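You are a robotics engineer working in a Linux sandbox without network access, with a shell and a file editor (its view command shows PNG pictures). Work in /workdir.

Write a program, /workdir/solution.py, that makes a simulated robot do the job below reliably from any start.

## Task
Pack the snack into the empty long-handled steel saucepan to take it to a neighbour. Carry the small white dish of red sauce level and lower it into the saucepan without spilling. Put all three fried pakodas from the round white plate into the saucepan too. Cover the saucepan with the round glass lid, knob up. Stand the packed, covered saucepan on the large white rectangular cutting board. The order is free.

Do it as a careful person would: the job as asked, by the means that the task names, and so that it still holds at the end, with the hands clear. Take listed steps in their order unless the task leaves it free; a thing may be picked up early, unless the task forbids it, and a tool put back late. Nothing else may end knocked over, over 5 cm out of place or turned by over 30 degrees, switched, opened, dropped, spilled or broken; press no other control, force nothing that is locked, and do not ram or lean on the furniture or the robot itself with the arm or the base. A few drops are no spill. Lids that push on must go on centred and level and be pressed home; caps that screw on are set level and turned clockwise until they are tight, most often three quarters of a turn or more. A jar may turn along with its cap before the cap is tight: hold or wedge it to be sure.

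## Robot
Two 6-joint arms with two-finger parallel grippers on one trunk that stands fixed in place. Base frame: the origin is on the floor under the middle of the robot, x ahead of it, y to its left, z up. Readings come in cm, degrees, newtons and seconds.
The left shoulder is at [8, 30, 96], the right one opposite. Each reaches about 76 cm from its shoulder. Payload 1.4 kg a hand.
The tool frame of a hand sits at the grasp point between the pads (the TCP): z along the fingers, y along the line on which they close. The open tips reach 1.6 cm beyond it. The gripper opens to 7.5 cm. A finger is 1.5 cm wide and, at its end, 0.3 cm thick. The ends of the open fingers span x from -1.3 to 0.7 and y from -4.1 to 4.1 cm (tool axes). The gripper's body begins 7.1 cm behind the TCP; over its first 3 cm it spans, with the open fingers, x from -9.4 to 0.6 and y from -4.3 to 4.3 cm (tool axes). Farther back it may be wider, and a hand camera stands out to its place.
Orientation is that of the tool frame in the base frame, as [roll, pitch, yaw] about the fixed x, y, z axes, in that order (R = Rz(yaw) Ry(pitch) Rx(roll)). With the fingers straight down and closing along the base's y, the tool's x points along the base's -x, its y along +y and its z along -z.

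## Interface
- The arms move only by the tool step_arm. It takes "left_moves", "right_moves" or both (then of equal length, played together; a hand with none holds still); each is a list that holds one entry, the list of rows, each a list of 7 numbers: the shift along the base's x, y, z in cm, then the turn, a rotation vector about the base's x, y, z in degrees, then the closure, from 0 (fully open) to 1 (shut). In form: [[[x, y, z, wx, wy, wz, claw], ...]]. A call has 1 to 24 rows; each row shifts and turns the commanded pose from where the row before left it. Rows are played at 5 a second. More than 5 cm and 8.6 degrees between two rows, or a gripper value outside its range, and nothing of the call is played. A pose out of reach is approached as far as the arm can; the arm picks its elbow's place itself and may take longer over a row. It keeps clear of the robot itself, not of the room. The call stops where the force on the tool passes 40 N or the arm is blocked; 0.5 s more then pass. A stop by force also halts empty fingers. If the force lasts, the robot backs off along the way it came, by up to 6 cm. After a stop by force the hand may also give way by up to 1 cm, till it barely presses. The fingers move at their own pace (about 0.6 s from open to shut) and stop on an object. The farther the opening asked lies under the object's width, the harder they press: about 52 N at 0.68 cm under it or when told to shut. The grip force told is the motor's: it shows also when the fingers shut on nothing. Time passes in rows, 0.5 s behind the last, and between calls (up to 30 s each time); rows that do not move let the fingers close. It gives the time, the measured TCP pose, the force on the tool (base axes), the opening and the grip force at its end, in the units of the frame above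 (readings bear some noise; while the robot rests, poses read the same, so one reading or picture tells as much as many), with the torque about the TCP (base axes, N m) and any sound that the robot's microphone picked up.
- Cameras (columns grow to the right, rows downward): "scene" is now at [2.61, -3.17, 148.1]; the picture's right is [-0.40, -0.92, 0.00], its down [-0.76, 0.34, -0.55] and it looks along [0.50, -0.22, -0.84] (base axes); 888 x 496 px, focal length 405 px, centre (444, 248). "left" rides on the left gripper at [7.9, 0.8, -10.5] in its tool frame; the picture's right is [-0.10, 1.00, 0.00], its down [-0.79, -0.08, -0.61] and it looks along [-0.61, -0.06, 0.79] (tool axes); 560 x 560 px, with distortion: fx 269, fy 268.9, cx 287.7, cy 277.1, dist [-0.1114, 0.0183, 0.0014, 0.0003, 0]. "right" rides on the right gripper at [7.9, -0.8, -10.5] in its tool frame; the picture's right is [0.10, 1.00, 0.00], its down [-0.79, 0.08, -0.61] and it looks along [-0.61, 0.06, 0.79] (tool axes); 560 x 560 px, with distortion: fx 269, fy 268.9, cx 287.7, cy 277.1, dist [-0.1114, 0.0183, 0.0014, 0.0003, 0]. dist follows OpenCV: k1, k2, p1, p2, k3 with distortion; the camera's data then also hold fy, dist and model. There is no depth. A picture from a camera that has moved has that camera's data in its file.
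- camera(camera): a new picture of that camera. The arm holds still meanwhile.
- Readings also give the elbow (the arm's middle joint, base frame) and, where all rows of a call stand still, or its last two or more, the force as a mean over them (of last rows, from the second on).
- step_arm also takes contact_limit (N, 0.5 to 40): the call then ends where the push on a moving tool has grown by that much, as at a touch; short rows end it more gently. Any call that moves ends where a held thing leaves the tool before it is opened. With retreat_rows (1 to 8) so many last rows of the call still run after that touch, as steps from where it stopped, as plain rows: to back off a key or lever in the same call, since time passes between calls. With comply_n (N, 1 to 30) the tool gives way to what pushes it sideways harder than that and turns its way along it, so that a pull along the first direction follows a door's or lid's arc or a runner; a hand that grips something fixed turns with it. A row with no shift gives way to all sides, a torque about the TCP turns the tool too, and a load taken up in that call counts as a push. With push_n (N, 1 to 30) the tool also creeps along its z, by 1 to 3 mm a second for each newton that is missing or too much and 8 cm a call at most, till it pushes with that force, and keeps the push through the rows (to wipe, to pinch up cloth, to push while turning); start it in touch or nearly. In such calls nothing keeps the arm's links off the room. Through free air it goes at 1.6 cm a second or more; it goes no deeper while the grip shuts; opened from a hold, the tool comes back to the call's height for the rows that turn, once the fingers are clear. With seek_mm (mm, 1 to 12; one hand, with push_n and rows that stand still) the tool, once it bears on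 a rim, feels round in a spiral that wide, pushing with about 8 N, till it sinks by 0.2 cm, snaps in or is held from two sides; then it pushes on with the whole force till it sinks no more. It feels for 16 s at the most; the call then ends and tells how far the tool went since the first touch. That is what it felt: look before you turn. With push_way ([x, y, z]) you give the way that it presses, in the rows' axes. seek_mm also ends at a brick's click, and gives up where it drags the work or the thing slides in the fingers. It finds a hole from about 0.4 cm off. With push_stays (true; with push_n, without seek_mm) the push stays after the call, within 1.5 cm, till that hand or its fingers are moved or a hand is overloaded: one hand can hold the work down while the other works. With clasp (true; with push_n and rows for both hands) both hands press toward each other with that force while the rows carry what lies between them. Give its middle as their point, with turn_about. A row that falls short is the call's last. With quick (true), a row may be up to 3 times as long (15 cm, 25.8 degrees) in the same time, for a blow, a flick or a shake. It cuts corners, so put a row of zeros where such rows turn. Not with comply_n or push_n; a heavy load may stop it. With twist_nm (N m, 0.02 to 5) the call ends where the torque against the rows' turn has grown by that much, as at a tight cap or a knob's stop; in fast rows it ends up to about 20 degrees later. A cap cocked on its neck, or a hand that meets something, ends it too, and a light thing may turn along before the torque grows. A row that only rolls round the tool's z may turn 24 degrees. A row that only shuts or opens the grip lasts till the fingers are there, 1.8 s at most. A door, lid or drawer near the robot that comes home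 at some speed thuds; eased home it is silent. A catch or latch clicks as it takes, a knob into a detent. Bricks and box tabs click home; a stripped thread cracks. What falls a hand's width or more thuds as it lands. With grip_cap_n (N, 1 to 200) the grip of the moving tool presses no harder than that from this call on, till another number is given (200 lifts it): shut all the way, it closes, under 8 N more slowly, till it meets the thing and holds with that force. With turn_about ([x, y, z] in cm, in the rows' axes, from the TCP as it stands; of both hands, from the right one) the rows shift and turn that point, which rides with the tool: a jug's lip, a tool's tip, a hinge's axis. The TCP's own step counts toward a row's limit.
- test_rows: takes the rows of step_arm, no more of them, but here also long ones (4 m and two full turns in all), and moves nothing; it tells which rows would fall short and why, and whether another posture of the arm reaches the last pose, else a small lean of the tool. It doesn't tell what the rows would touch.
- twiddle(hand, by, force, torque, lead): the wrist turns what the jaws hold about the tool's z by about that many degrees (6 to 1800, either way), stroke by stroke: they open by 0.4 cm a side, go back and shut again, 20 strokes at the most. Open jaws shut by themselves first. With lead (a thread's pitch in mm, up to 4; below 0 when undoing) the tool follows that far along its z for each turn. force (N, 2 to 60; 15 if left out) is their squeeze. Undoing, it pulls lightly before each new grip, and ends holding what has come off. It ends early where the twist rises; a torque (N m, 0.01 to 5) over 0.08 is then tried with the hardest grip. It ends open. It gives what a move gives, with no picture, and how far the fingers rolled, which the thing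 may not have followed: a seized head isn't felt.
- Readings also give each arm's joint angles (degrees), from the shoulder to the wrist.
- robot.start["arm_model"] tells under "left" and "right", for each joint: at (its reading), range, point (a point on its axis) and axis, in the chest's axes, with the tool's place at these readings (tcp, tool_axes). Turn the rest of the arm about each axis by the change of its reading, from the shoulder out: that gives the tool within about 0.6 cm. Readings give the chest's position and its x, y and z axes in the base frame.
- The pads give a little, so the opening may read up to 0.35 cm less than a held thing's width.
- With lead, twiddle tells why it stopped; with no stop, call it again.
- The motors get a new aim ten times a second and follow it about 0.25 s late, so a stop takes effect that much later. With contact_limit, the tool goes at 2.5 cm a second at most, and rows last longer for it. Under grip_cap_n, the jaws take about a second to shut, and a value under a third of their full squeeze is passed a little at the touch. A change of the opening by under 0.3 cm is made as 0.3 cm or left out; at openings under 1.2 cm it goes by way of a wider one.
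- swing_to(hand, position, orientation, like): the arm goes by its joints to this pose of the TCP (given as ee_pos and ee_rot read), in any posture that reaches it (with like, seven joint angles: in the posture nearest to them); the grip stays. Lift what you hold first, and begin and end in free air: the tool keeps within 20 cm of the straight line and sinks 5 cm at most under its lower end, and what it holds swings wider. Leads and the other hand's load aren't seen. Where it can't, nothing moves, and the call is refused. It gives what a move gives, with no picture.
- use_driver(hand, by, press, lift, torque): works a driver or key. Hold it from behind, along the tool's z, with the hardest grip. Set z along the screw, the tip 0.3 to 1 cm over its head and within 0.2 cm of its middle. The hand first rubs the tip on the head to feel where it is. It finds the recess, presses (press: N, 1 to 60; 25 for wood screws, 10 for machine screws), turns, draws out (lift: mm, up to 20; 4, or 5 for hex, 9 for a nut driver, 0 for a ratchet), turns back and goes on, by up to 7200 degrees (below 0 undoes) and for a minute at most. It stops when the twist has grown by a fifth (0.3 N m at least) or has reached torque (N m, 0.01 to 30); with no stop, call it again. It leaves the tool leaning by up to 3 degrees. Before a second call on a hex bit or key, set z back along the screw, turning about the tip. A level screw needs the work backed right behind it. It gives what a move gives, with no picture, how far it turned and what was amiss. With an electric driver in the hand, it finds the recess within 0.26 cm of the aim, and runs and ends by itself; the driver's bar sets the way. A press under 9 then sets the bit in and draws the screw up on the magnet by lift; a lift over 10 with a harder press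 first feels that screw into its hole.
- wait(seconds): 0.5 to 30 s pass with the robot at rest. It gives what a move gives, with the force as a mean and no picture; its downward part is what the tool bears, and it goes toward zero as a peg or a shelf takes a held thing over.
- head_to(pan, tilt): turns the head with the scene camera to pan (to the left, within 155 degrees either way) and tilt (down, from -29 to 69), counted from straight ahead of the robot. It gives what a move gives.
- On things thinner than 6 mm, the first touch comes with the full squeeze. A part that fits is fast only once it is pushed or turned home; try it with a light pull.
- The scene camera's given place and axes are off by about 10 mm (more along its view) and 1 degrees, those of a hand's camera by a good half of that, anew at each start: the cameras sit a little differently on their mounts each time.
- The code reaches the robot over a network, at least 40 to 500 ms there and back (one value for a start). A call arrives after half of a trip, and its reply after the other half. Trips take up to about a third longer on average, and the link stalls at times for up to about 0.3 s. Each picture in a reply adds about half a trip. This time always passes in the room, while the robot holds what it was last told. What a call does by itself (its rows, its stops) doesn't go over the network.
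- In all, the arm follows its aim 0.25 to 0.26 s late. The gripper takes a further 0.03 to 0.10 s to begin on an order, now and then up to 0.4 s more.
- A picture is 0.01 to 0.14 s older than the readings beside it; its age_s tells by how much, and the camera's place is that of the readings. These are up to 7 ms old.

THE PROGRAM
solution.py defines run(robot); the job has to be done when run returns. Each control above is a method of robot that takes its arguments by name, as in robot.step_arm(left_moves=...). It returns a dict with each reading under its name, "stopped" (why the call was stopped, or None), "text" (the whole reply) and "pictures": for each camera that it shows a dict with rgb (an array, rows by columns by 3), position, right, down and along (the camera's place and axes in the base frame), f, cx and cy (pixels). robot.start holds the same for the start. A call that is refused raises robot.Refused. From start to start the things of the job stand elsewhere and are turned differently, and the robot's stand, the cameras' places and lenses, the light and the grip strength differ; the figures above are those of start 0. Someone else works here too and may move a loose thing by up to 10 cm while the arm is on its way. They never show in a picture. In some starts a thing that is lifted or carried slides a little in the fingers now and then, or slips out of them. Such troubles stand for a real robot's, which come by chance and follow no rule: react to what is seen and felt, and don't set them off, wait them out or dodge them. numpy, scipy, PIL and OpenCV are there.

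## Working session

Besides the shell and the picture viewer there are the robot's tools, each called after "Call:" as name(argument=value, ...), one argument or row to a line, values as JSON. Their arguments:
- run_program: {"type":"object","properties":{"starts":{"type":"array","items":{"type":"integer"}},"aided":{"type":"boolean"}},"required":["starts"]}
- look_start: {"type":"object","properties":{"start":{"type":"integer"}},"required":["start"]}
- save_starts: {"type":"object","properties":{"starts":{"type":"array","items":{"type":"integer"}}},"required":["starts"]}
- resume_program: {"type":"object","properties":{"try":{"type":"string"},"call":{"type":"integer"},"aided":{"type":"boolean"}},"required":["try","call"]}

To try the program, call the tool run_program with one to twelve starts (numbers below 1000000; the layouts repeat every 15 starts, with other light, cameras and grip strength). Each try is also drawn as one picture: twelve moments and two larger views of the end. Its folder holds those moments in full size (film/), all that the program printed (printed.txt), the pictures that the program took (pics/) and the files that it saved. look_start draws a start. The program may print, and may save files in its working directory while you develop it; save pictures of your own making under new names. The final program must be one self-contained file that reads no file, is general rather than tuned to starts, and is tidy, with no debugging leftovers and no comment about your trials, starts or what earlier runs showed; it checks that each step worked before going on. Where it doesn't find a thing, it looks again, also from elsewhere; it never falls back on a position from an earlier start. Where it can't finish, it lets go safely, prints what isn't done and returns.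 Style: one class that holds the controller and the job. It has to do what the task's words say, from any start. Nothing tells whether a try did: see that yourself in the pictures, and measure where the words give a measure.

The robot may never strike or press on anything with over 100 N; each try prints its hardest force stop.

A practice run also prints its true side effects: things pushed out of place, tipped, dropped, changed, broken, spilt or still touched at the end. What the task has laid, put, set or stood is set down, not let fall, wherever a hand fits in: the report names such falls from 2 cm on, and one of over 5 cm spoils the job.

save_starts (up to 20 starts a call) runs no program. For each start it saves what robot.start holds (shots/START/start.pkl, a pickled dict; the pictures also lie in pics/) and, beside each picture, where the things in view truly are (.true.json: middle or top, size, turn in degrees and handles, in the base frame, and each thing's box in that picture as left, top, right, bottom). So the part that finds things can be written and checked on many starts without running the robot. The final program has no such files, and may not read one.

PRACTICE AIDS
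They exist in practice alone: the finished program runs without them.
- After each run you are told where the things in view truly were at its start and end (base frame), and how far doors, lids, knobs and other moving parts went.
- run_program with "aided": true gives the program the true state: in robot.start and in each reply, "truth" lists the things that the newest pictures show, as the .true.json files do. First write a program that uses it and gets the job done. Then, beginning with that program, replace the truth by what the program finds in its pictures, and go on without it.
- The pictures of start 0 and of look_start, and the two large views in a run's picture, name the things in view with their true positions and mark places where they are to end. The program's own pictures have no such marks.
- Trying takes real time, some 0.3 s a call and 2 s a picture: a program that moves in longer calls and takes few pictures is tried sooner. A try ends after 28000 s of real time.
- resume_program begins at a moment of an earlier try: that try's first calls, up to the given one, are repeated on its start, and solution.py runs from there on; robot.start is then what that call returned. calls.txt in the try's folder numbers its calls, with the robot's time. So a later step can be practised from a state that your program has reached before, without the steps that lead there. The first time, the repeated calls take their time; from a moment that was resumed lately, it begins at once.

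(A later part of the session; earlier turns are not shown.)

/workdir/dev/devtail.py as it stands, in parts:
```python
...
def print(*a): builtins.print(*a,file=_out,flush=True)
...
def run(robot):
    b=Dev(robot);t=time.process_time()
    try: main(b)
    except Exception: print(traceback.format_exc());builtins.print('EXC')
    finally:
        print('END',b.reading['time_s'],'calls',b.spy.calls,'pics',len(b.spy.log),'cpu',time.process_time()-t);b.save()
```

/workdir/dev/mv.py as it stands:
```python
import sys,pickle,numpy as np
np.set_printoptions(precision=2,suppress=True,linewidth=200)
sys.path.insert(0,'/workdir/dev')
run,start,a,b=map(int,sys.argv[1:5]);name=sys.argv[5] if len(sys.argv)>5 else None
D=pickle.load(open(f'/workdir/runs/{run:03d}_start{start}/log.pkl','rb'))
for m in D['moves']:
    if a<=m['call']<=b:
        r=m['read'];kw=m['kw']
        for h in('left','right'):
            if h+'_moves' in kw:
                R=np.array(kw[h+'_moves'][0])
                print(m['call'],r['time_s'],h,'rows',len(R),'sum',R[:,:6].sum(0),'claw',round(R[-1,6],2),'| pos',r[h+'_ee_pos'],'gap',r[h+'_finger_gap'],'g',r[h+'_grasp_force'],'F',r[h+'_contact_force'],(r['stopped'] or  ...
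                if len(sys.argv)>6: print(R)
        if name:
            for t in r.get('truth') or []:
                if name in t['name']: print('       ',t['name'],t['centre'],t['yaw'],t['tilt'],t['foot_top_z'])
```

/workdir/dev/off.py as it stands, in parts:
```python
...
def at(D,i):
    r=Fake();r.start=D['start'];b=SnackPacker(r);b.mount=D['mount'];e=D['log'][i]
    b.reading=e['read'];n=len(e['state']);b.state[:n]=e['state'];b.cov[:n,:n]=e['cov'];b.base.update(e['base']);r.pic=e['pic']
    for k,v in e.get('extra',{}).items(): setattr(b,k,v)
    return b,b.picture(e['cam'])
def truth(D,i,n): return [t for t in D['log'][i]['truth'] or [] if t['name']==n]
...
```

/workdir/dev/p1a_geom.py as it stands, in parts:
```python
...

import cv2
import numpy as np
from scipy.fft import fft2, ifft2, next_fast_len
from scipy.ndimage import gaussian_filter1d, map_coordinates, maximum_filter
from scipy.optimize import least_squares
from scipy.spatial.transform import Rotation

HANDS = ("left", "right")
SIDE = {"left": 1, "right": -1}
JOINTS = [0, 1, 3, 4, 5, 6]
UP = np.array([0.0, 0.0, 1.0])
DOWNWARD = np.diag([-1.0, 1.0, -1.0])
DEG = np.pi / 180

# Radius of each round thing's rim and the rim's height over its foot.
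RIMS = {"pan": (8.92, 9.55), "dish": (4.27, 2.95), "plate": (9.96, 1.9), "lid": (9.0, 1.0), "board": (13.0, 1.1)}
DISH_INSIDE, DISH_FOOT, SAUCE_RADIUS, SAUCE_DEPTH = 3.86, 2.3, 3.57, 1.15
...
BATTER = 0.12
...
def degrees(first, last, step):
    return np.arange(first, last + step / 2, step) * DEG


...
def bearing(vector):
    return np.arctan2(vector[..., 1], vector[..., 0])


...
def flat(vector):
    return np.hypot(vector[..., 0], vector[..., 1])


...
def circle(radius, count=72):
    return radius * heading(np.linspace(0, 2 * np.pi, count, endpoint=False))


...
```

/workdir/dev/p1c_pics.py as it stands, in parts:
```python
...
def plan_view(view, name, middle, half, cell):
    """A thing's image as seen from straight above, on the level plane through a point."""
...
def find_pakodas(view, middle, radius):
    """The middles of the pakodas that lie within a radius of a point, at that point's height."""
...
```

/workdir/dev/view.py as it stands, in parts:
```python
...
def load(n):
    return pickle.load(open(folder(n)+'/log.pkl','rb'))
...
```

```bash
cd /workdir/dev; cat > t_tr.py <<'EOF'
import glob,sys,numpy as np
R=[]
for d in sorted(glob.glob(f'/workdir/runs/{int(sys.argv[1]):03d}_start*')):
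    for l in open(d+'/out.txt'):
        if l.startswith('TRIAL'):
            w=l.split();R.append(dict(s=int(d.split('start')[1]),x=float(w[2]),size=float(w[4]),ang=float(w[6]),t0=float(w[8]),tool=float(w[10]),g0=float(w[12]),F=float(w[14]),g1=float(w[16]),st=int(w[18]),mv=np.array(w[20:23],float),dyaw=float(w[24]),t1=float(w[26]),t2=float(w[27]),pic=int(w[29])))
if __name__=='__main__':
  for x in sorted({r['x'] for r in R}):
    S=[r for r in R if r['x']==x]
    print('x',x,'n',len(S),'lost',sum(r['g1']<1.9 for r in S),'shift',sum(r['g1']>1.9 and abs(r['g1']-r['g0'])>0.1 for r in S),'mean mv',np.mean([r['mv'] for r in S],0).round(2),'sd',np.std([r['mv'] for r in S],0).round(2),'F max',max(r['F'] for r in S),'tool',np.mean([r['tool'] for r in S]))
  for r in R:
    if r['g1']<1.9 or abs(r['g1']-r['g0'])>0.1 or r['st']: print(*[f'{k} {v}' for k,v in r.items()])
EOF
python3 t_tr.py 22; grep -h Setback ../runs/022_*/out.txt | sort | uniq -c
```

```text
x -0.85 n 48 lost 26 shift 5 mean mv [-0.89 -0.   -0.01] sd [1.05 0.43 0.27] F max 40.7 tool 10.625
x -0.45 n 45 lost 7 shift 7 mean mv [-0.03  0.03 -0.12] sd [0.56 0.32 0.25] F max 40.2 tool 10.0
x 0.03 n 48 lost 7 shift 5 mean mv [ 0.24  0.03 -0.21] sd [0.65 0.45 0.3 ] F max 41.4 tool 13.5
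s 0 x -0.45 size 3.7 ang -77.0 t0 0.0 tool 4.0 g0 2.76 F 4.7 g1 0.0 st 1 mv [-0.22 -0.02 -0.2 ] dyaw 5.0 t1 12.0 t2 0.0 pic 15
s 0 x -0.85 size 3.7 ang 12.0 t0 0.0 tool 4.0 g0 0.0 F 40.4 g1 0.0 st 0 mv [-2.26  0.29  0.11] dyaw -33.0 t1 0.0 t2 0.0 pic 17
s 0 x -0.85 size 3.7 ang -1.0 t0 0.0 tool 4.0 g0 0.02 F 0.1 g1 0.02 st 0 mv [-2.19  0.37  0.13] dyaw -37.0 t1 0.0 t2 0.0 pic 23
s 0 x -0.85 size 3.6 ang -44.0 t0 0.0 tool 16.0 g0 0.0 F 0.1 g1 0.0 st 0 mv [-1.71  0.07  0.47] dyaw 30.0 t1 0.0 t2 0.0 pic 29
s 0 x -0.85 size 3.6 ang 73.0 t0 0.0 tool 16.0 g0 0.0 F 5.2 g1 0.0 st 0 mv [-1.32  0.18  0.12] dyaw -18.0 t1 1.0 t2 0.0 pic 35
s 0 x -0.45 size 3.6 ang -11.0 t0 0.0 tool 22.0 g0 0.0 F 40.2 g1 0.0 st 0 mv [-1.24  0.44  0.5 ] dyaw -9.0 t1 0.0 t2 0.0 pic 39
s 0 x -0.85 size 3.6 ang 78.0 t0 0.0 tool 10.0 g0 0.0 F 0.1 g1 0.0 st 0 mv [-2.    0.2  -0.03] dyaw -17.0 t1 0.0 t2 0.0 pic 41
s 0 x 0.03 size 3.6 ang 63.0 t0 7.0 tool 28.0 g0 3.07 F 5.7 g1 2.88 st 0 mv [ 0.14 -0.09 -0.3 ] dyaw -5.0 t1 2.0 t2 8.0 pic 43
s 0 x -0.85 size 3.8 ang 44.0 t0 0.0 tool 4.0 g0 0.0 F 0.0 g1 0.0 st 0 mv [-1.35 -0.16  0.08] dyaw -12.0 t1 0.0 t2 0.0 pic 47
s 0 x -0.45 size 3.8 ang 79.0 t0 0.0 tool 4.0 g0 0.0 F 30.6 g1 0.0 st 0 mv [-1.73 -0.26 -0.  ] dyaw 2.0 t1 0.0 t2 0.0 pic 51
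s 0 x -0.85 size 3.8 ang 19.0 t0 0.0 tool 10.0 g0 0.0 F 10.7 g1 0.0 st 0 mv [-2.37  0.04  0.42] dyaw 0.0 t1 0.0 t2 0.0 pic 53
s 0 x -0.85 size 3.8 ang -77.0 t0 0.0 tool 4.0 g0 0.05 F 0.0 g1 0.05 st 0 mv [-1.46 -0.4   0.01] dyaw 24.0 t1 0.0 t2 0.0 pic 59
s 1 x -0.45 size 3.8 ang -31.0 t0 0.0 tool 10.0 g0 3.53 F 2.3 g1 3.2 st 0 mv [ 0.05 -0.09 -0.02] dyaw 1.0 t1 0.0 t2 1.0 pic 21
s 1 x -0.85 size 3.6 ang 53.0 t0 0.0 tool 10.0 g0 0.0 F 0.1 g1 0.0 st 0 mv [-1.97  0.14 -0.04] dyaw -49.0 t1 0.0 t2 0.0 pic 29
s 1 x -0.85 size 3.6 ang 73.0 t0 0.0 tool 22.0 g0 3.04 F 5.1 g1 2.79 st 1 mv [ 0.06 -0.12 -0.03] dyaw 354.0 t1 1.0 t2 8.0 pic 41
s 1 x -0.45 size 3.7 ang 11.0 t0 0.0 tool 10.0 g0 3.19 F 7.1 g1 2.5 st 0 mv [ 0.23 -0.37 -0.04] dyaw -32.0 t1 7.0 t2 60.0 pic 51
s 1 x -0.85 size 3.7 ang -81.0 t0 108.0 tool 4.0 g0 0.0 F 16.9 g1 0.0 st 0 mv [ 1.74  1.09 -0.29] dyaw -59.0 t1 95.0 t2 96.0 pic 53
s 1 x 0.03 size 3.7 ang -36.0 t0 119.0 tool 4.0 g0 2.0 F 6.0 g1 0.0 st 1 mv [ 0.85  0.27 -0.82] dyaw 42.0 t1 93.0 t2 91.0 pic 55
s 12 x -0.45 size 3.8 ang 66.0 t0 0.0 tool 4.0 g0 3.13 F 6.5 g1 2.71 st 0 mv [ 0.34 -0.21  0.01] dyaw -1.0 t1 1.0 t2 25.0 pic 15
s 12 x 0.03 size 3.8 ang -77.0 t0 0.0 tool 10.0 g0 3.34 F 2.8 g1 2.68 st 1 mv [0. 0. 0.] dyaw 0.0 t1 1.0 t2 34.0 pic 19
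s 12 x -0.85 size 3.6 ang 69.0 t0 0.0 tool 10.0 g0 0.0 F 0.5 g1 0.0 st 0 mv [-2.39  0.34  0.01] dyaw -6.0 t1 0.0 t2 0.0 pic 29
s 12 x -0.85 size 3.6 ang 86.0 t0 0.0 tool 16.0 g0 0.0 F 2.5 g1 0.0 st 0 mv [-1.51 -1.56  0.52] dyaw 9.0 t1 3.0 t2 0.0 pic 35
s 12 x 0.03 size 3.6 ang 56.0 t0 0.0 tool 16.0 g0 0.0 F 0.0 g1 0.0 st 0 mv [ 2.41 -1.45 -1.05] dyaw 34.0 t1 62.0 t2 68.0 pic 37
s 12 x -0.45 size 3.6 ang -39.0 t0 72.0 tool 22.0 g0 0.0 F 17.5 g1 0.0 st 0 mv [ 2.19 -0.43 -0.89] dyaw 117.0 t1 100.0 t2 113.0 pic 39
s 12 x 0.03 size 3.6 ang 54.0 t0 114.0 tool 16.0 g0 0.0 F 10.4 g1 0.0 st 0 mv [ 2.37 -0.53 -1.21] dyaw -5.0 t1 86.0 t2 53.0 pic 43
s 12 x -0.85 size 3.7 ang -53.0 t0 0.0 tool 28.0 g0 2.76 F 5.1 g1 0.0 st 1 mv [0.8  0.75 0.13] dyaw 83.0 t1 3.0 t2 0.0 pic 47
s 12 x 0.03 size 3.6 ang 37.0 t0 0.0 tool 16.0 g0 4.85 F 2.6 g1 3.05 st 0 mv [0. 0. 0.] dyaw -1.0 t1 0.0 t2 7.0 pic 49
s 12 x -0.45 size 3.6 ang 49.0 t0 0.0 tool 16.0 g0 3.9 F 1.7 g1 3.04 st 0 mv [-0.11 -0.19  0.03] dyaw 0.0 t1 0.0 t2 0.0 pic 51
s 12 x -0.85 size 3.6 ang 18.0 t0 0.0 tool 10.0 g0 0.0 F 2.4 g1 0.0 st 0 mv [-1.99 -0.25 -0.02] dyaw 4.0 t1 0.0 t2 0.0 pic 53
s 12 x -0.85 size 3.6 ang -61.0 t0 0.0 tool 28.0 g0 0.0 F 0.1 g1 0.0 st 0 mv [-1.58 -0.03  0.63] dyaw 6.0 t1 0.0 t2 0.0 pic 59
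s 4 x -0.85 size 3.7 ang -78.0 t0 0.0 tool 22.0 g0 0.0 F 0.0 g1 0.0 st 0 mv [-2.59  0.26  0.29] dyaw -8.0 t1 0.0 t2 0.0 pic 19
s 4 x -0.85 size 3.7 ang -21.0 t0 0.0 tool 10.0 g0 3.25 F 4.8 g1 1.97 st 1 mv [-0.22  0.08 -0.07] dyaw 18.0 t1 4.0 t2 0.0 pic 25
s 4 x -0.85 size 3.6 ang -69.0 t0 0.0 tool 10.0 g0 0.06 F 0.0 g1 0.06 st 0 mv [-2.24 -0.68  0.33] dyaw -15.0 t1 0.0 t2 0.0 pic 37
s 4 x 0.03 size 3.6 ang -46.0 t0 0.0 tool 16.0 g0 3.07 F 1.8 g1 2.81 st 0 mv [0. 0. 0.] dyaw -1.0 t1 1.0 t2 4.0 pic 39
s 4 x -0.85 size 3.8 ang 55.0 t0 0.0 tool 4.0 g0 2.99 F 2.1 g1 0.49 st 1 mv [-0.52 -0.35 -0.12] dyaw -28.0 t1 7.0 t2 0.0 pic 49
s 4 x 0.03 size 3.8 ang -2.0 t0 6.0 tool 16.0 g0 0.0 F 41.4 g1 0.0 st 0 mv [ 2.2   0.95 -0.94] dyaw -23.0 t1 10.0 t2 11.0 pic 51
s 4 x -0.85 size 3.8 ang -18.0 t0 12.0 tool 4.0 g0 0.0 F 40.7 g1 0.0 st 0 mv [-2.29 -0.05 -0.08] dyaw 40.0 t1 0.0 t2 0.0 pic 55
s 5 x -0.85 size 3.7 ang 73.0 t0 0.0 tool 4.0 g0 2.72 F 2.3 g1 2.61 st 0 mv [ 0.45  0.69 -0.56] dyaw -9.0 t1 39.0 t2 37.0 pic 17
s 5 x 0.03 size 3.7 ang -13.0 t0 0.0 tool 10.0 g0 4.25 F 2.2 g1 3.29 st 0 mv [-0.06 -0.4   0.01] dyaw -1.0 t1 0.0 t2 20.0 pic 19
s 5 x -0.45 size 3.7 ang -19.0 t0 0.0 tool 4.0 g0 4.21 F 1.5 g1 3.31 st 0 mv [-0.06 -0.51  0.  ] dyaw 1.0 t1 0.0 t2 24.0 pic 21
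s 5 x -0.85 size 3.7 ang -22.0 t0 0.0 tool 4.0 g0 4.48 F 2.1 g1 3.35 st 0 mv [-0.03 -0.2   0.  ] dyaw 0.0 t1 0.0 t2 12.0 pic 23
s 5 x -0.45 size 3.7 ang 6.0 t0 1.0 tool 4.0 g0 3.65 F 2.5 g1 2.84 st 1 mv [ 0.09  0.21 -0.01] dyaw 0.0 t1 0.0 t2 20.0 pic 27
s 5 x -0.85 size 3.6 ang 72.0 t0 0.0 tool 10.0 g0 3.02 F 5.5 g1 2.86 st 0 mv [0. 0. 0.] dyaw 0.0 t1 1.0 t2 24.0 pic 29
s 5 x -0.45 size 3.8 ang 66.0 t0 0.0 tool 4.0 g0 3.1 F 6.0 g1 2.74 st 0 mv [ 0.72 -0.14 -0.  ] dyaw 0.0 t1 1.0 t2 25.0 pic 45
s 5 x 0.03 size 3.8 ang -10.0 t0 7.0 tool 10.0 g0 0.95 F 3.0 g1 0.0 st 0 mv [ 1.72 -0.05 -0.61] dyaw -46.0 t1 11.0 t2 10.0 pic 49
s 7 x 0.03 size 3.7 ang -33.0 t0 0.0 tool 10.0 g0 3.35 F 3.9 g1 1.48 st 1 mv [0. 0. 0.] dyaw 5.0 t1 2.0 t2 0.0 pic 13
s 7 x -0.85 size 3.7 ang 76.0 t0 0.0 tool 4.0 g0 0.08 F 0.1 g1 0.08 st 0 mv [-3.12 -0.82 -0.02] dyaw -72.0 t1 0.0 t2 0.0 pic 23
s 7 x -0.45 size 3.7 ang -48.0 t0 0.0 tool 10.0 g0 3.2 F 1.6 g1 1.83 st 1 mv [-0.2  -0.01  0.03] dyaw 5.0 t1 2.0 t2 0.0 pic 27
s 7 x -0.85 size 3.6 ang 4.0 t0 0.0 tool 16.0 g0 0.0 F 0.0 g1 0.0 st 0 mv [-1.42 -0.39  0.42] dyaw 45.0 t1 0.0 t2 0.0 pic 29
s 7 x -0.85 size 3.6 ang 30.0 t0 15.0 tool 16.0 g0 0.0 F 9.6 g1 0.0 st 0 mv [-1.59  0.13  0.15] dyaw -69.0 t1 14.0 t2 14.0 pic 35
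s 7 x -0.85 size 3.6 ang 75.0 t0 17.0 tool 16.0 g0 0.0 F 0.1 g1 0.0 st 0 mv [-1.75  0.02  0.02] dyaw -37.0 t1 14.0 t2 14.0 pic 41
s 7 x -0.45 size 3.8 ang 73.0 t0 0.0 tool 4.0 g0 2.54 F 7.2 g1 1.09 st 1 mv [-0.88 -0.26 -0.41] dyaw -26.0 t1 41.0 t2 0.0 pic 45
s 7 x -0.85 size 3.8 ang -19.0 t0 0.0 tool 16.0 g0 0.0 F 7.7 g1 0.0 st 0 mv [-0.44  0.3   0.11] dyaw 350.0 t1 1.0 t2 0.0 pic 47
s 7 x 0.03 size 3.8 ang 4.0 t0 0.0 tool 10.0 g0 3.16 F 6.6 g1 1.44 st 1 mv [-0.32 -0.28  0.04] dyaw -20.0 t1 1.0 t2 0.0 pic 49
s 7 x -0.45 size 3.8 ang 14.0 t0 0.0 tool 4.0 g0 3.35 F 1.9 g1 0.0 st 1 mv [-0.12 -0.08 -0.09] dyaw -4.0 t1 6.0 t2 0.0 pic 51
s 7 x -0.85 size 3.8 ang 20.0 t0 0.0 tool 4.0 g0 0.0 F 10.6 g1 0.0 st 0 mv [-1.47  0.37  0.04] dyaw -26.0 t1 0.0 t2 0.0 pic 53
s 7 x -0.85 size 3.8 ang 62.0 t0 0.0 tool 4.0 g0 0.08 F 0.1 g1 0.08 st 0 mv [-1.07  0.67  0.06] dyaw 18.0 t1 0.0 t2 0.0 pic 59
```

```bash
cd /workdir/dev; cat > t_tr2.py <<'EOF'
import sys,subprocess,re,numpy as np
sys.argv=['',22]
from t_tr import R
T=[(r['size'],r['ang'],r['x'],r['tool'],r['g0'],'LOST' if r['g1']<1.9 else 'shift' if abs(r['g1']-r['g0'])>0.1 else '',r['mv'][0],r['t1']) for r in R if r['x']>-0.5 and r['t0']<3]
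out=subprocess.run('python3 t_pk.py 14',shell=True,capture_output=True,text=True).stdout
for l in out.split('\n'):
    m=re.match(r' *(\d+) c *(\d+) ang +(-?\d+) size \[([\d.]+).*gap ([\d.]+) F.*moved \[ *(\S+).*t(\d+) tool tilt (\d+) (LOST)?',l)
    if m and int(m[1])>12 or m and False: T.append((float(m[4]),float(m[3]),0.0,float(m[8]),float(m[5]),'LOST' if m[9] or float(m[5])<1.9 else '',float(m[6]),float(m[7])))
import matplotlib;matplotlib.use('Agg');import matplotlib.pyplot as P
f,a=P.subplots(3,2,figsize=(15,10))
for k,s in enumerate((3.7,3.8,3.6)):
    for t in T:
        if t[0]==s:
            c={'LOST':'r','shift':'orange','':'g'}[t[5]];mk='o' if t[2]>-0.2 else 's'
            a[k,0].scatter(t[1],max(t[4],2.2),c=c,marker=mk);a[k,1].scatter(t[1],t[6],c=c,marker=mk,s=10+3*t[3])
    a[k,0].set_title(f'{s} gap');a[k,1].set_title('moved x (size: tool tilt)')
P.tight_layout();P.savefig('../pics/v.png',dpi=80)
EOF
python3 t_tr2.py
```

```text
Traceback (most recent call last):
  File "/workdir/dev/t_tr2.py", line 9, in <module>
    import matplotlib;matplotlib.use('Agg');import matplotlib.pyplot as P
    ^^^^^^^^^^^^^^^^^
ModuleNotFoundError: No module named 'matplotlib'
```

```bash
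cd /workdir/dev; python3 - <<'EOF'
s=open('t_tr2.py').read();s=s[:s.index('import matplotlib')]+'''
import cv2
im=np.full((900,1500,3),255,np.uint8)
for k,s in enumerate((3.7,3.8,3.6)):
    y0=300*k
    for c in (0,1):
        cv2.rectangle(im,(750*c+15,y0+5),(750*c+735,y0+295),(0,0,0))
        for a in range(-90,91,30): cv2.line(im,(750*c+375+4*a,y0+5),(750*c+375+4*a,y0+295),(220,220,220));cv2.putText(im,str(a),(750*c+365+4*a,y0+290),0,0.4,(0,0,0))
    cv2.line(im,(765,y0+150),(1485,y0+150),(200,200,200));cv2.putText(im,f'{s} gap',(20,y0+20),0,0.5,(0,0,0))
    for g in (2.5,3,3.5): cv2.putText(im,str(g),(20,int(y0+280-(g-2.2)*150)),0,0.4,(0,0,0))
    for t in T:
        if t[0]==s:
            c={'LOST':(0,0,255),'shift':(0,160,255),'':(0,160,0)}[t[5]];w=-1 if t[2]>-0.2 else 2
            cv2.circle(im,(int(375+4*t[1]),int(y0+280-(max(t[4],2.2)-2.2)*150)),5,c,w);cv2.circle(im,(int(1125+4*t[1]),int(y0+150-50*t[6])),int(3+t[3]/5),c,w)
cv2.imwrite('../pics/v.png',im)
'''
open('t_tr2.py','w').write(s)
EOF
python3 t_tr2.py
```

```text
(no output)
```

View /workdir/pics/v.png

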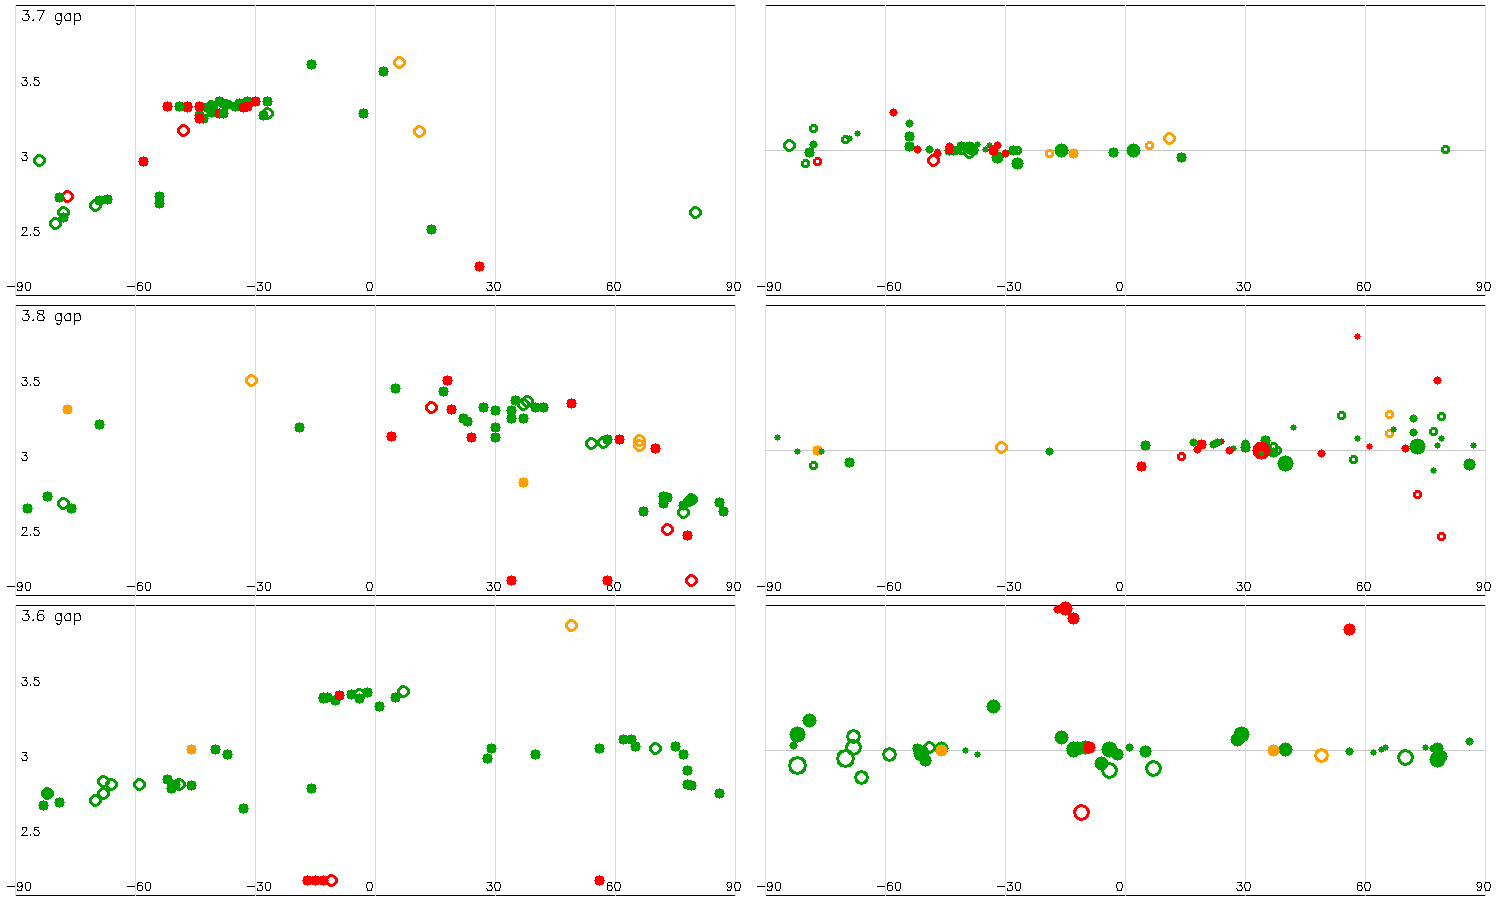

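```bash
cd /workdir/dev; cat > t_nar.py <<'EOF'
from off import *
S=[]
for d in sorted(glob.glob('/workdir/runs/021_start*')+glob.glob('/workdir/runs/014_start*')):
    D=pickle.load(open(d+'/log.pkl','rb'))
    for i,e in enumerate(D['log']):
        if e['cam']=='left' and e['tag'].endswith(('pack_pakodas/take/look_at','pack_pakodas/take/check_place')):
            b,v=at(D,i)
            if not b.loose: continue
            f=find_pakodas(v,b.loose[0],3.0);T=truth(D,i,'pakoda')
            if not f or not T: continue
            p=min(f,key=lambda p:flat(p-b.loose[0]));t=min(T,key=lambda t:flat(np.array(t['centre'])-p))
            pl=plan_view(v,'pakoda',p,3.5,0.06)
            S.append((d.split('/')[-1],i,e['tag'].split('/')[-1],p,v.position,pl,t))
pickle.dump(S,open('nar.pkl','wb'));print(len(S))
EOF
python3 t_nar.py; cat > t_nar2.py <<'EOF'
from off import *
S=pickle.load(open('nar.pkl','rb'))
def shape(pl,p,eye,c=1.1,op=0):
    m=((pl.image>BATTER)&pl.seen&(flat(pl.points-p)<2.5)).astype(np.uint8)
    m=cv2.morphologyEx(m,cv2.MORPH_CLOSE,cv2.getStructuringElement(cv2.MORPH_ELLIPSE,(11,11)))
    if op: m=cv2.morphologyEx(m,cv2.MORPH_OPEN,cv2.getStructuringElement(cv2.MORPH_ELLIPSE,(op,op)))
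    u=(eye-p)[:2]/(eye-p)[2]
    return 4*np.cov(pl.points[m>0][:,:2].T)-c*c*np.outer(u,u),u
for c,op in ((1.25,0),(1.1,0),(0.95,0),(1.1,15)):
  print('c',c,op)
  for tag in ('look_at','check_place'):
    for size in (3.7,3.8,3.6):
        o=[];sl=[];ax=[]
        for n,i,tg,p,eye,pl,t in S:
            if tg!=tag or t['size'][0]!=size or t['tilt']>3: continue
            A,u=shape(pl,p,eye,c,op);w,V=np.linalg.eigh(A)
            o.append((np.degrees(bearing(V[:,0]))-t['yaw'])%180);sl.append(flat(u));ax.append(2*np.sqrt(np.abs(w)))
        print('  ',tag,size,len(o),'pct',np.percentile(o,[0,10,50,90,100]).round(),'slope',np.percentile(sl,[10,90]),'axes',np.median(ax,0))
EOF
python3 t_nar2.py; python3 mv.py 22 5 60 72 | cut -c1-170;  python3 mv.py 21 36 90 96 | cut -c1-170
```

```text
175
c 1.25 0
   look_at 3.7 27 pct [ 81.  84.  90.  99. 154.] slope [0.45 0.68] axes [3.27 3.75]
   look_at 3.8 29 pct [ 11.  45.  62. 152. 178.] slope [0.42 0.72] axes [3.52 3.69]
   look_at 3.6 27 pct [ 23.  77. 106. 121. 126.] slope [0.39 0.99] axes [3.19 3.45]
   check_place 3.7 27 pct [ 87.  89.  92.  95. 140.] slope [0.63 0.85] axes [3.3  3.75]
   check_place 3.8 28 pct [  9.  27.  55. 144. 174.] slope [0.55 0.81] axes [3.51 3.72]
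   check_place 3.6 27 pct [  3.  14.  94. 164. 176.] slope [0.54 1.18] axes [3.28 3.47]
c 1.1 0
   look_at 3.7 27 pct [ 79.  86.  94. 102. 154.] slope [0.45 0.68] axes [3.31 3.79]
   look_at 3.8 29 pct [  0.  19.  55. 163. 170.] slope [0.42 0.72] axes [3.54 3.73]
   look_at 3.6 27 pct [  0.  89. 123. 154. 176.] slope [0.39 0.99] axes [3.22 3.57]
   check_place 3.7 27 pct [ 93.  95.  98. 102. 150.] slope [0.63 0.85] axes [3.35 3.82]
   check_place 3.8 28 pct [  5.  18.  46. 119. 179.] slope [0.55 0.81] axes [3.52 3.79]
   check_place 3.6 27 pct [  5.  64. 110. 173. 177.] slope [0.54 1.18] axes [3.28 3.62]
c 0.95 0
   look_at 3.7 27 pct [ 76.  88.  98. 105. 153.] slope [0.45 0.68] axes [3.34 3.82]
   look_at 3.8 29 pct [  2.  17.  53. 169. 177.] slope [0.42 0.72] axes [3.55 3.77]
   look_at 3.6 27 pct [  7.  92. 130. 172. 177.] slope [0.39 0.99] axes [3.24 3.68]
   check_place 3.7 27 pct [ 95.  98. 102. 108. 155.] slope [0.63 0.85] axes [3.38 3.88]
   check_place 3.8 28 pct [  3.  16.  41.  77. 172.] slope [0.55 0.81] axes [3.52 3.86]
   check_place 3.6 27 pct [  1.  53. 113. 170. 174.] slope [0.54 1.18] axes [3.28 3.66]
c 1.1 15
   look_at 3.7 27 pct [ 80.  86.  94. 107. 154.] slope [0.45 0.68] axes [3.28 3.78]
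   look_at 3.8 29 pct [ 17.  43.  63. 157. 179.] slope [0.42 0.72] axes [3.52 3.71]
   look_at 3.6 27 pct [  2.  89. 119. 152. 176.] slope [0.39 0.99] axes [3.21 3.53]
   check_place 3.7 27 pct [ 92.  93.  97. 102. 149.] slope [0.63 0.85] axes [3.33 3.81]
   check_place 3.8 28 pct [  6.  25.  51. 115. 174.] slope [0.55 0.81] axes [3.49 3.74]
   check_place 3.6 27 pct [  6.  69. 110. 175. 178.] slope [0.54 1.18] axes [3.28 3.57]
60 102.1 left rows 5 sum [-0.38  0.19  3.19  0.24  0.55 -0.14] claw 0.47 | pos [48.22, 24.53, 90.49] gap 3.94 g 0.0 F [-0.3, -0.9, -2.4] 
61 103.7 left rows 4 sum [ 0.76 -0.15  1.68 -0.61 -2.69  0.14] claw 0.47 | pos [49.05, 24.52, 92.31] gap 3.94 g 0.0 F [4.4, -1.4, 0.5] 
62 106.0 left rows 6 sum [ -0.35  -0.75  -0.13   0.39   1.04 -10.35] claw 0.28 | pos [48.87, 24.03, 93.16] gap 5.35 g 0.1 F [5.0, -0.6, 2.2] 
63 107.2 left rows 2 sum [-0.17 -0.26 -0.98  0.26  1.39 -0.52] claw 0.28 | pos [48.66, 23.76, 92.19] gap 5.35 g 0.1 F [-0.2, 0.0, 0.8] 
65 110.0 left rows 7 sum [-0.02 -0.05 -3.52  0.1   0.38  0.  ] claw 0.28 | pos [48.79, 23.69, 89.1] gap 5.35 g 0.1 F [1.2, -0.7, 2.8] 
66 111.2 left rows 2 sum [-0.15  0.02 -0.43  0.11  0.08  0.08] claw 0.28 | pos [48.78, 23.68, 89.08] gap 5.35 g 0.0 F [4.6, -0.1, 7.0] 
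67 112.4 left rows 2 sum [-0.14  0.03 -0.41  0.1   0.28  0.09] claw 0.28 | pos [48.77, 23.69, 89.07] gap 5.35 g 0.1 F [3.6, 1.4, 7.1] 
68 113.6 left rows 2 sum [-0.13  0.02 -0.4  -0.    0.58  0.02] claw 0.28 | pos [48.76, 23.7, 89.05] gap 5.35 g 0.1 F [-1.1, 1.8, 7.2] 
69 114.8 left rows 2 sum [-0.12  0.01 -0.38  0.2   0.48  0.01] claw 0.28 | pos [48.74, 23.7, 89.04] gap 5.35 g 0.1 F [-1.3, 1.5, 8.6] 
70 116.0 left rows 2 sum [-0.1   0.01 -0.37  0.29  0.68 -0.08] claw 0.28 | pos [48.74, 23.7, 89.02] gap 5.35 g 0.2 F [-0.1, 0.1, 10.1] 
71 117.3 left rows 2 sum [-0.1   0.01 -0.35  0.3   0.58  0.02] claw 0.28 | pos [48.75, 23.7, 89.01] gap 5.35 g 0.0 F [-2.1, 1.7, 11.3] 
72 118.5 left rows 2 sum [-0.11  0.01 -0.34  0.2   0.48  0.01] claw 0.28 | pos [48.75, 23.7, 88.99] gap 5.35 g 0.1 F [-3.6, 2.7, 10.6] 
90 193.8 left rows 2 sum [-0.    0.   -0.39  0.1  -0.41  0.13] claw 0.28 | pos [43.94, 12.32, 89.47] gap 5.44 g 0.0 F [3.7, -1.5, 9.3] 
91 195.2 left rows 2 sum [ 0.01  0.05 -0.25  0.23 -0.23  0.16] claw 0.28 | pos [43.9, 12.23, 89.4] gap 5.44 g 0.1 F [2.6, -0.5, 9.1] 
92 201.5 left rows 3 sum [0. 0. 0. 0. 0. 0.] claw 1.0 | pos [43.93, 12.45, 89.23] gap 4.29 g 2.4 F [1.0, -1.4, 8.0] 
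93 202.9 left rows 3 sum [0. 0. 0. 0. 0. 0.] claw 1.0 | pos [43.94, 12.45, 89.23] gap 4.29 g 1.7 F [1.8, -1.3, 8.6] 
94 205.0 left rows 6 sum [ 0.01 -0.08  2.67 -0.12  0.26  0.05] claw 1.0 | pos [44.0, 12.44, 89.99] gap 3.3 g 3.2 F [-2.8, 1.1, -1.0] 
95 207.9 left rows 5 sum [-0.05 -0.07  1.91 -0.34 -0.63 -0.23] claw 1.0 | pos [44.07, 12.35, 91.58] gap 0.0 g 20.7 F [3.2, -0.5, 2.0] stopped in row 5 (left hand): the he
96 209.8 left rows 5 sum [-0.  0.  3. -0. -0. -0.] claw 1.0 | pos [43.93, 12.44, 94.25] gap 0.0 g 20.6 F [-6.0, 2.1, -4.4] 
```

```bash
cd /workdir/dev; cat > t_tch.py <<'EOF'
from off import *
for d in sorted(glob.glob(f'/workdir/runs/{int(sys.argv[1]):03d}_start*')):
    D=pickle.load(open(d+'/log.pkl','rb'));M=D['moves'];o=[]
    for k,m in enumerate(M):
        if m['kw'].get('grip_cap_n',99)<8 and M[k-1]['kw'].get('grip_cap_n',99)>=8 and 'left_moves' in M[k-1]['kw']:
            j=k-1
            while abs(np.array(M[j]['kw']['left_moves'][0])[:,2].sum())<2 and j>k-10: j-=1
            z=[q['read']['left_ee_pos'][2] for q in M[j:k]];c=[np.array(q['kw']['left_moves'][0])[:,2].sum() for q in M[j:k]]
            goal=M[j-1]['read']['left_ee_pos'][2]+c[0]
            o.append(f"n{k-j} {z[0]-goal:+.2f}>{z[-1]-goal:+.2f} F{M[k-1]['read']['left_contact_force'][2]:.0f}")
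    print(d.split('start')[1],' | '.join(o[:7]))
EOF
python3 t_tch.py 21; python3 t_tch.py 22
```

```text
18 n2 +0.26>+0.06 F4 | n6 +0.39>+0.14 F3 | n3 +1.13>+0.16 F1
26 n2 +0.29>+0.10 F4 | n2 +0.25>+0.13 F4 | n1 +0.12>+0.12 F4
28 n2 +0.33>+0.08 F2 | n2 +0.41>+0.08 F3 | n1 +0.19>+0.19 F5
29 n1 +0.11>+0.11 F1 | n1 -0.07>-0.07 F3 | n1 +0.01>+0.01 F5
30 n2 +0.73>+0.07 F1 | n3 +0.52>+0.14 F-2 | n1 +0.06>+0.06 F4 | n2 +0.55>-0.50 F-1
31 n2 +0.27>+0.13 F4 | n1 +0.17>+0.17 F3 | n2 +0.26>+0.09 F3 | n2 +0.27>+0.09 F2 | n4 +0.27>+0.18 F4
32 n6 +0.46>+0.23 F3 | n1 +0.12>+0.12 F4 | n1 +0.17>+0.17 F4
34 n3 +0.50>-0.04 F0 | n3 +0.56>+0.04 F0 | n1 +0.02>+0.02 F3 | n2 +0.28>-0.01 F1
35 n2 +0.62>+0.07 F3 | n1 +0.17>+0.17 F4 | n1 +0.21>+0.21 F1 | n8 +0.31>+0.23 F6
36 n1 +0.08>+0.08 F0 | n1 -1.43>-1.43 F0 | n7 +0.45>+0.18 F9 | n5 +0.39>+0.10 F3 | n3 +0.24>+0.13 F2
38 n2 +0.40>-0.22 F4 | n2 +1.12>+0.14 F2 | n2 +0.29>+0.19 F3 | n3 +0.47>+0.07 F7 | n1 +0.21>+0.21 F5 | n3 +0.15>+0.15 F-0
42 n3 +0.54>+0.23 F0 | n8 +0.32>+0.24 F6 | n1 +0.23>+0.23 F3
0 n2 +0.17>-0.14 F1 | n1 +0.03>+0.03 F1 | n3 +0.11>-0.20 F2 | n3 -0.25>-0.20 F-2 | n3 -0.28>-0.02 F-1 | n2 +0.25>-0.16 F1 | n5 -0.26>-0.01 F-0
1 n8 +0.38>+0.20 F8 | n8 +0.43>+0.32 F6 | n6 +0.48>+0.34 F6 | n8 +0.38>+0.30 F10 | n7 +0.37>+0.28 F7 | n8 +0.35>+0.11 F12 | n3 +0.26>+0.23 F5
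12 n8 +0.33>+0.21 F6 | n8 +0.42>+0.32 F9 | n6 +0.60>+0.23 F4 | n6 +0.48>+0.23 F6 | n8 +0.35>+0.30 F10 | n8 +0.44>+0.23 F5 | n8 +0.39>+0.28 F8
4 n1 -0.04>-0.04 F1 | n2 +0.36>+0.01 F2 | n2 +0.39>-0.02 F1 | n2 +0.34>+0.03 F2 | n2 +0.49>+0.01 F3 | n2 +0.88>+0.04 F1 | n2 +0.47>+0.01 F5
5 n7 +0.52>+0.41 F12 | n8 +0.44>+0.32 F12 | n8 +0.43>+0.32 F11 | n8 +0.61>+0.31 F13 | n7 +0.45>+0.36 F10 | n7 +0.48>+0.38 F12 | n6 +0.48>+0.38 F10
7 n5 +0.29>-0.17 F-2 | n2 +0.32>-0.23 F1 | n4 +0.84>-0.19 F-1 | n5 +0.37>-0.01 F0 | n2 +0.72>+0.06 F-0 | n6 -0.28>-0.23 F1 | n4 -0.37>-0.08 F0
```

```bash
cd /workdir/dev; ls; wc -l p*.py devtail.py e8.py; cat mk.sh; cat e8.py; cat ed.py
```

```text
bak1
bak2
bak3
base.py
devtail.py
devtail_old.txt
e.py
e1.py
e10.py
e11.py
e2.py
e3.py
e4.py
e5.py
e6.py
e7.py
e8.py
e9.py
ed.py
errfit.py
fing.py
hd.pkl
kin.py
known_views.pkl
lay.py
mk.sh
mv.py
nar.pkl
o.sh
off.py
old_p1.txt
old_p1_geom.txt
p1a_geom.py
p1c_old.txt
p1c_pics.py
p2_core.py
p3_move.py
p4_look.py
p5_job.py
prof.py
ring.pkl
sheet.py
sim.py
sim10.py
sum.sh
t1.py
t2.py
t3.py
t4.py
t5.py
t6.py
t_arm.py
t_blk.py
t_blk2.py
t_clear.py
t_clear2.py
t_cov.py
t_crop.py
t_dbg.py
t_dish.py
t_grip.py
t_hd.py
t_hd2.py
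t_hd3.py
t_head.py
t_lag.py
t_lid.py
t_lid2.py
t_lid3.py
t_lid4.py
t_lid5.py
t_nar.py
t_nar2.py
t_pak.py
t_pk.py
t_prof.py
t_prof2.py
t_ring.py
t_ring2.py
t_ring3.py
t_ring4.py
t_ring5.py
t_sight.py
t_tch.py
t_tr.py
t_tr2.py
t_tr3.py
t_vis.py
trials.pkl
true_poses.pkl
view.py
vis0.py
x1.py
  341 p1a_geom.py
  240 p1c_pics.py
  378 p2_core.py
  199 p3_move.py
  130 p4_look.py
  374 p5_job.py
    4 prof.py
   90 devtail.py
    2 e8.py
 1758 total
#!/bin/bash
cd /workdir/dev; cat p[0-9]*.py devtail.py "$@" > ../solution.py
def main(b):
    b.do_job()
def sub(f,a,b,n=1):
    s=open(f).read();assert s.count(a)>=1,(f,a);assert n==0 or s.count(a)==n,(f,a,s.count(a));open(f,'w').write(s.replace(a,b))
def block(f,start,end,new):
    s=open(f).read();i=s.index(start);j=s.index(end,i) if end else len(s);open(f,'w').write(s[:i]+new+s[j:])
G,P,C,M,L,J='p1a_geom.py','p1c_pics.py','p2_core.py','p3_move.py','p4_look.py','p5_job.py'
```

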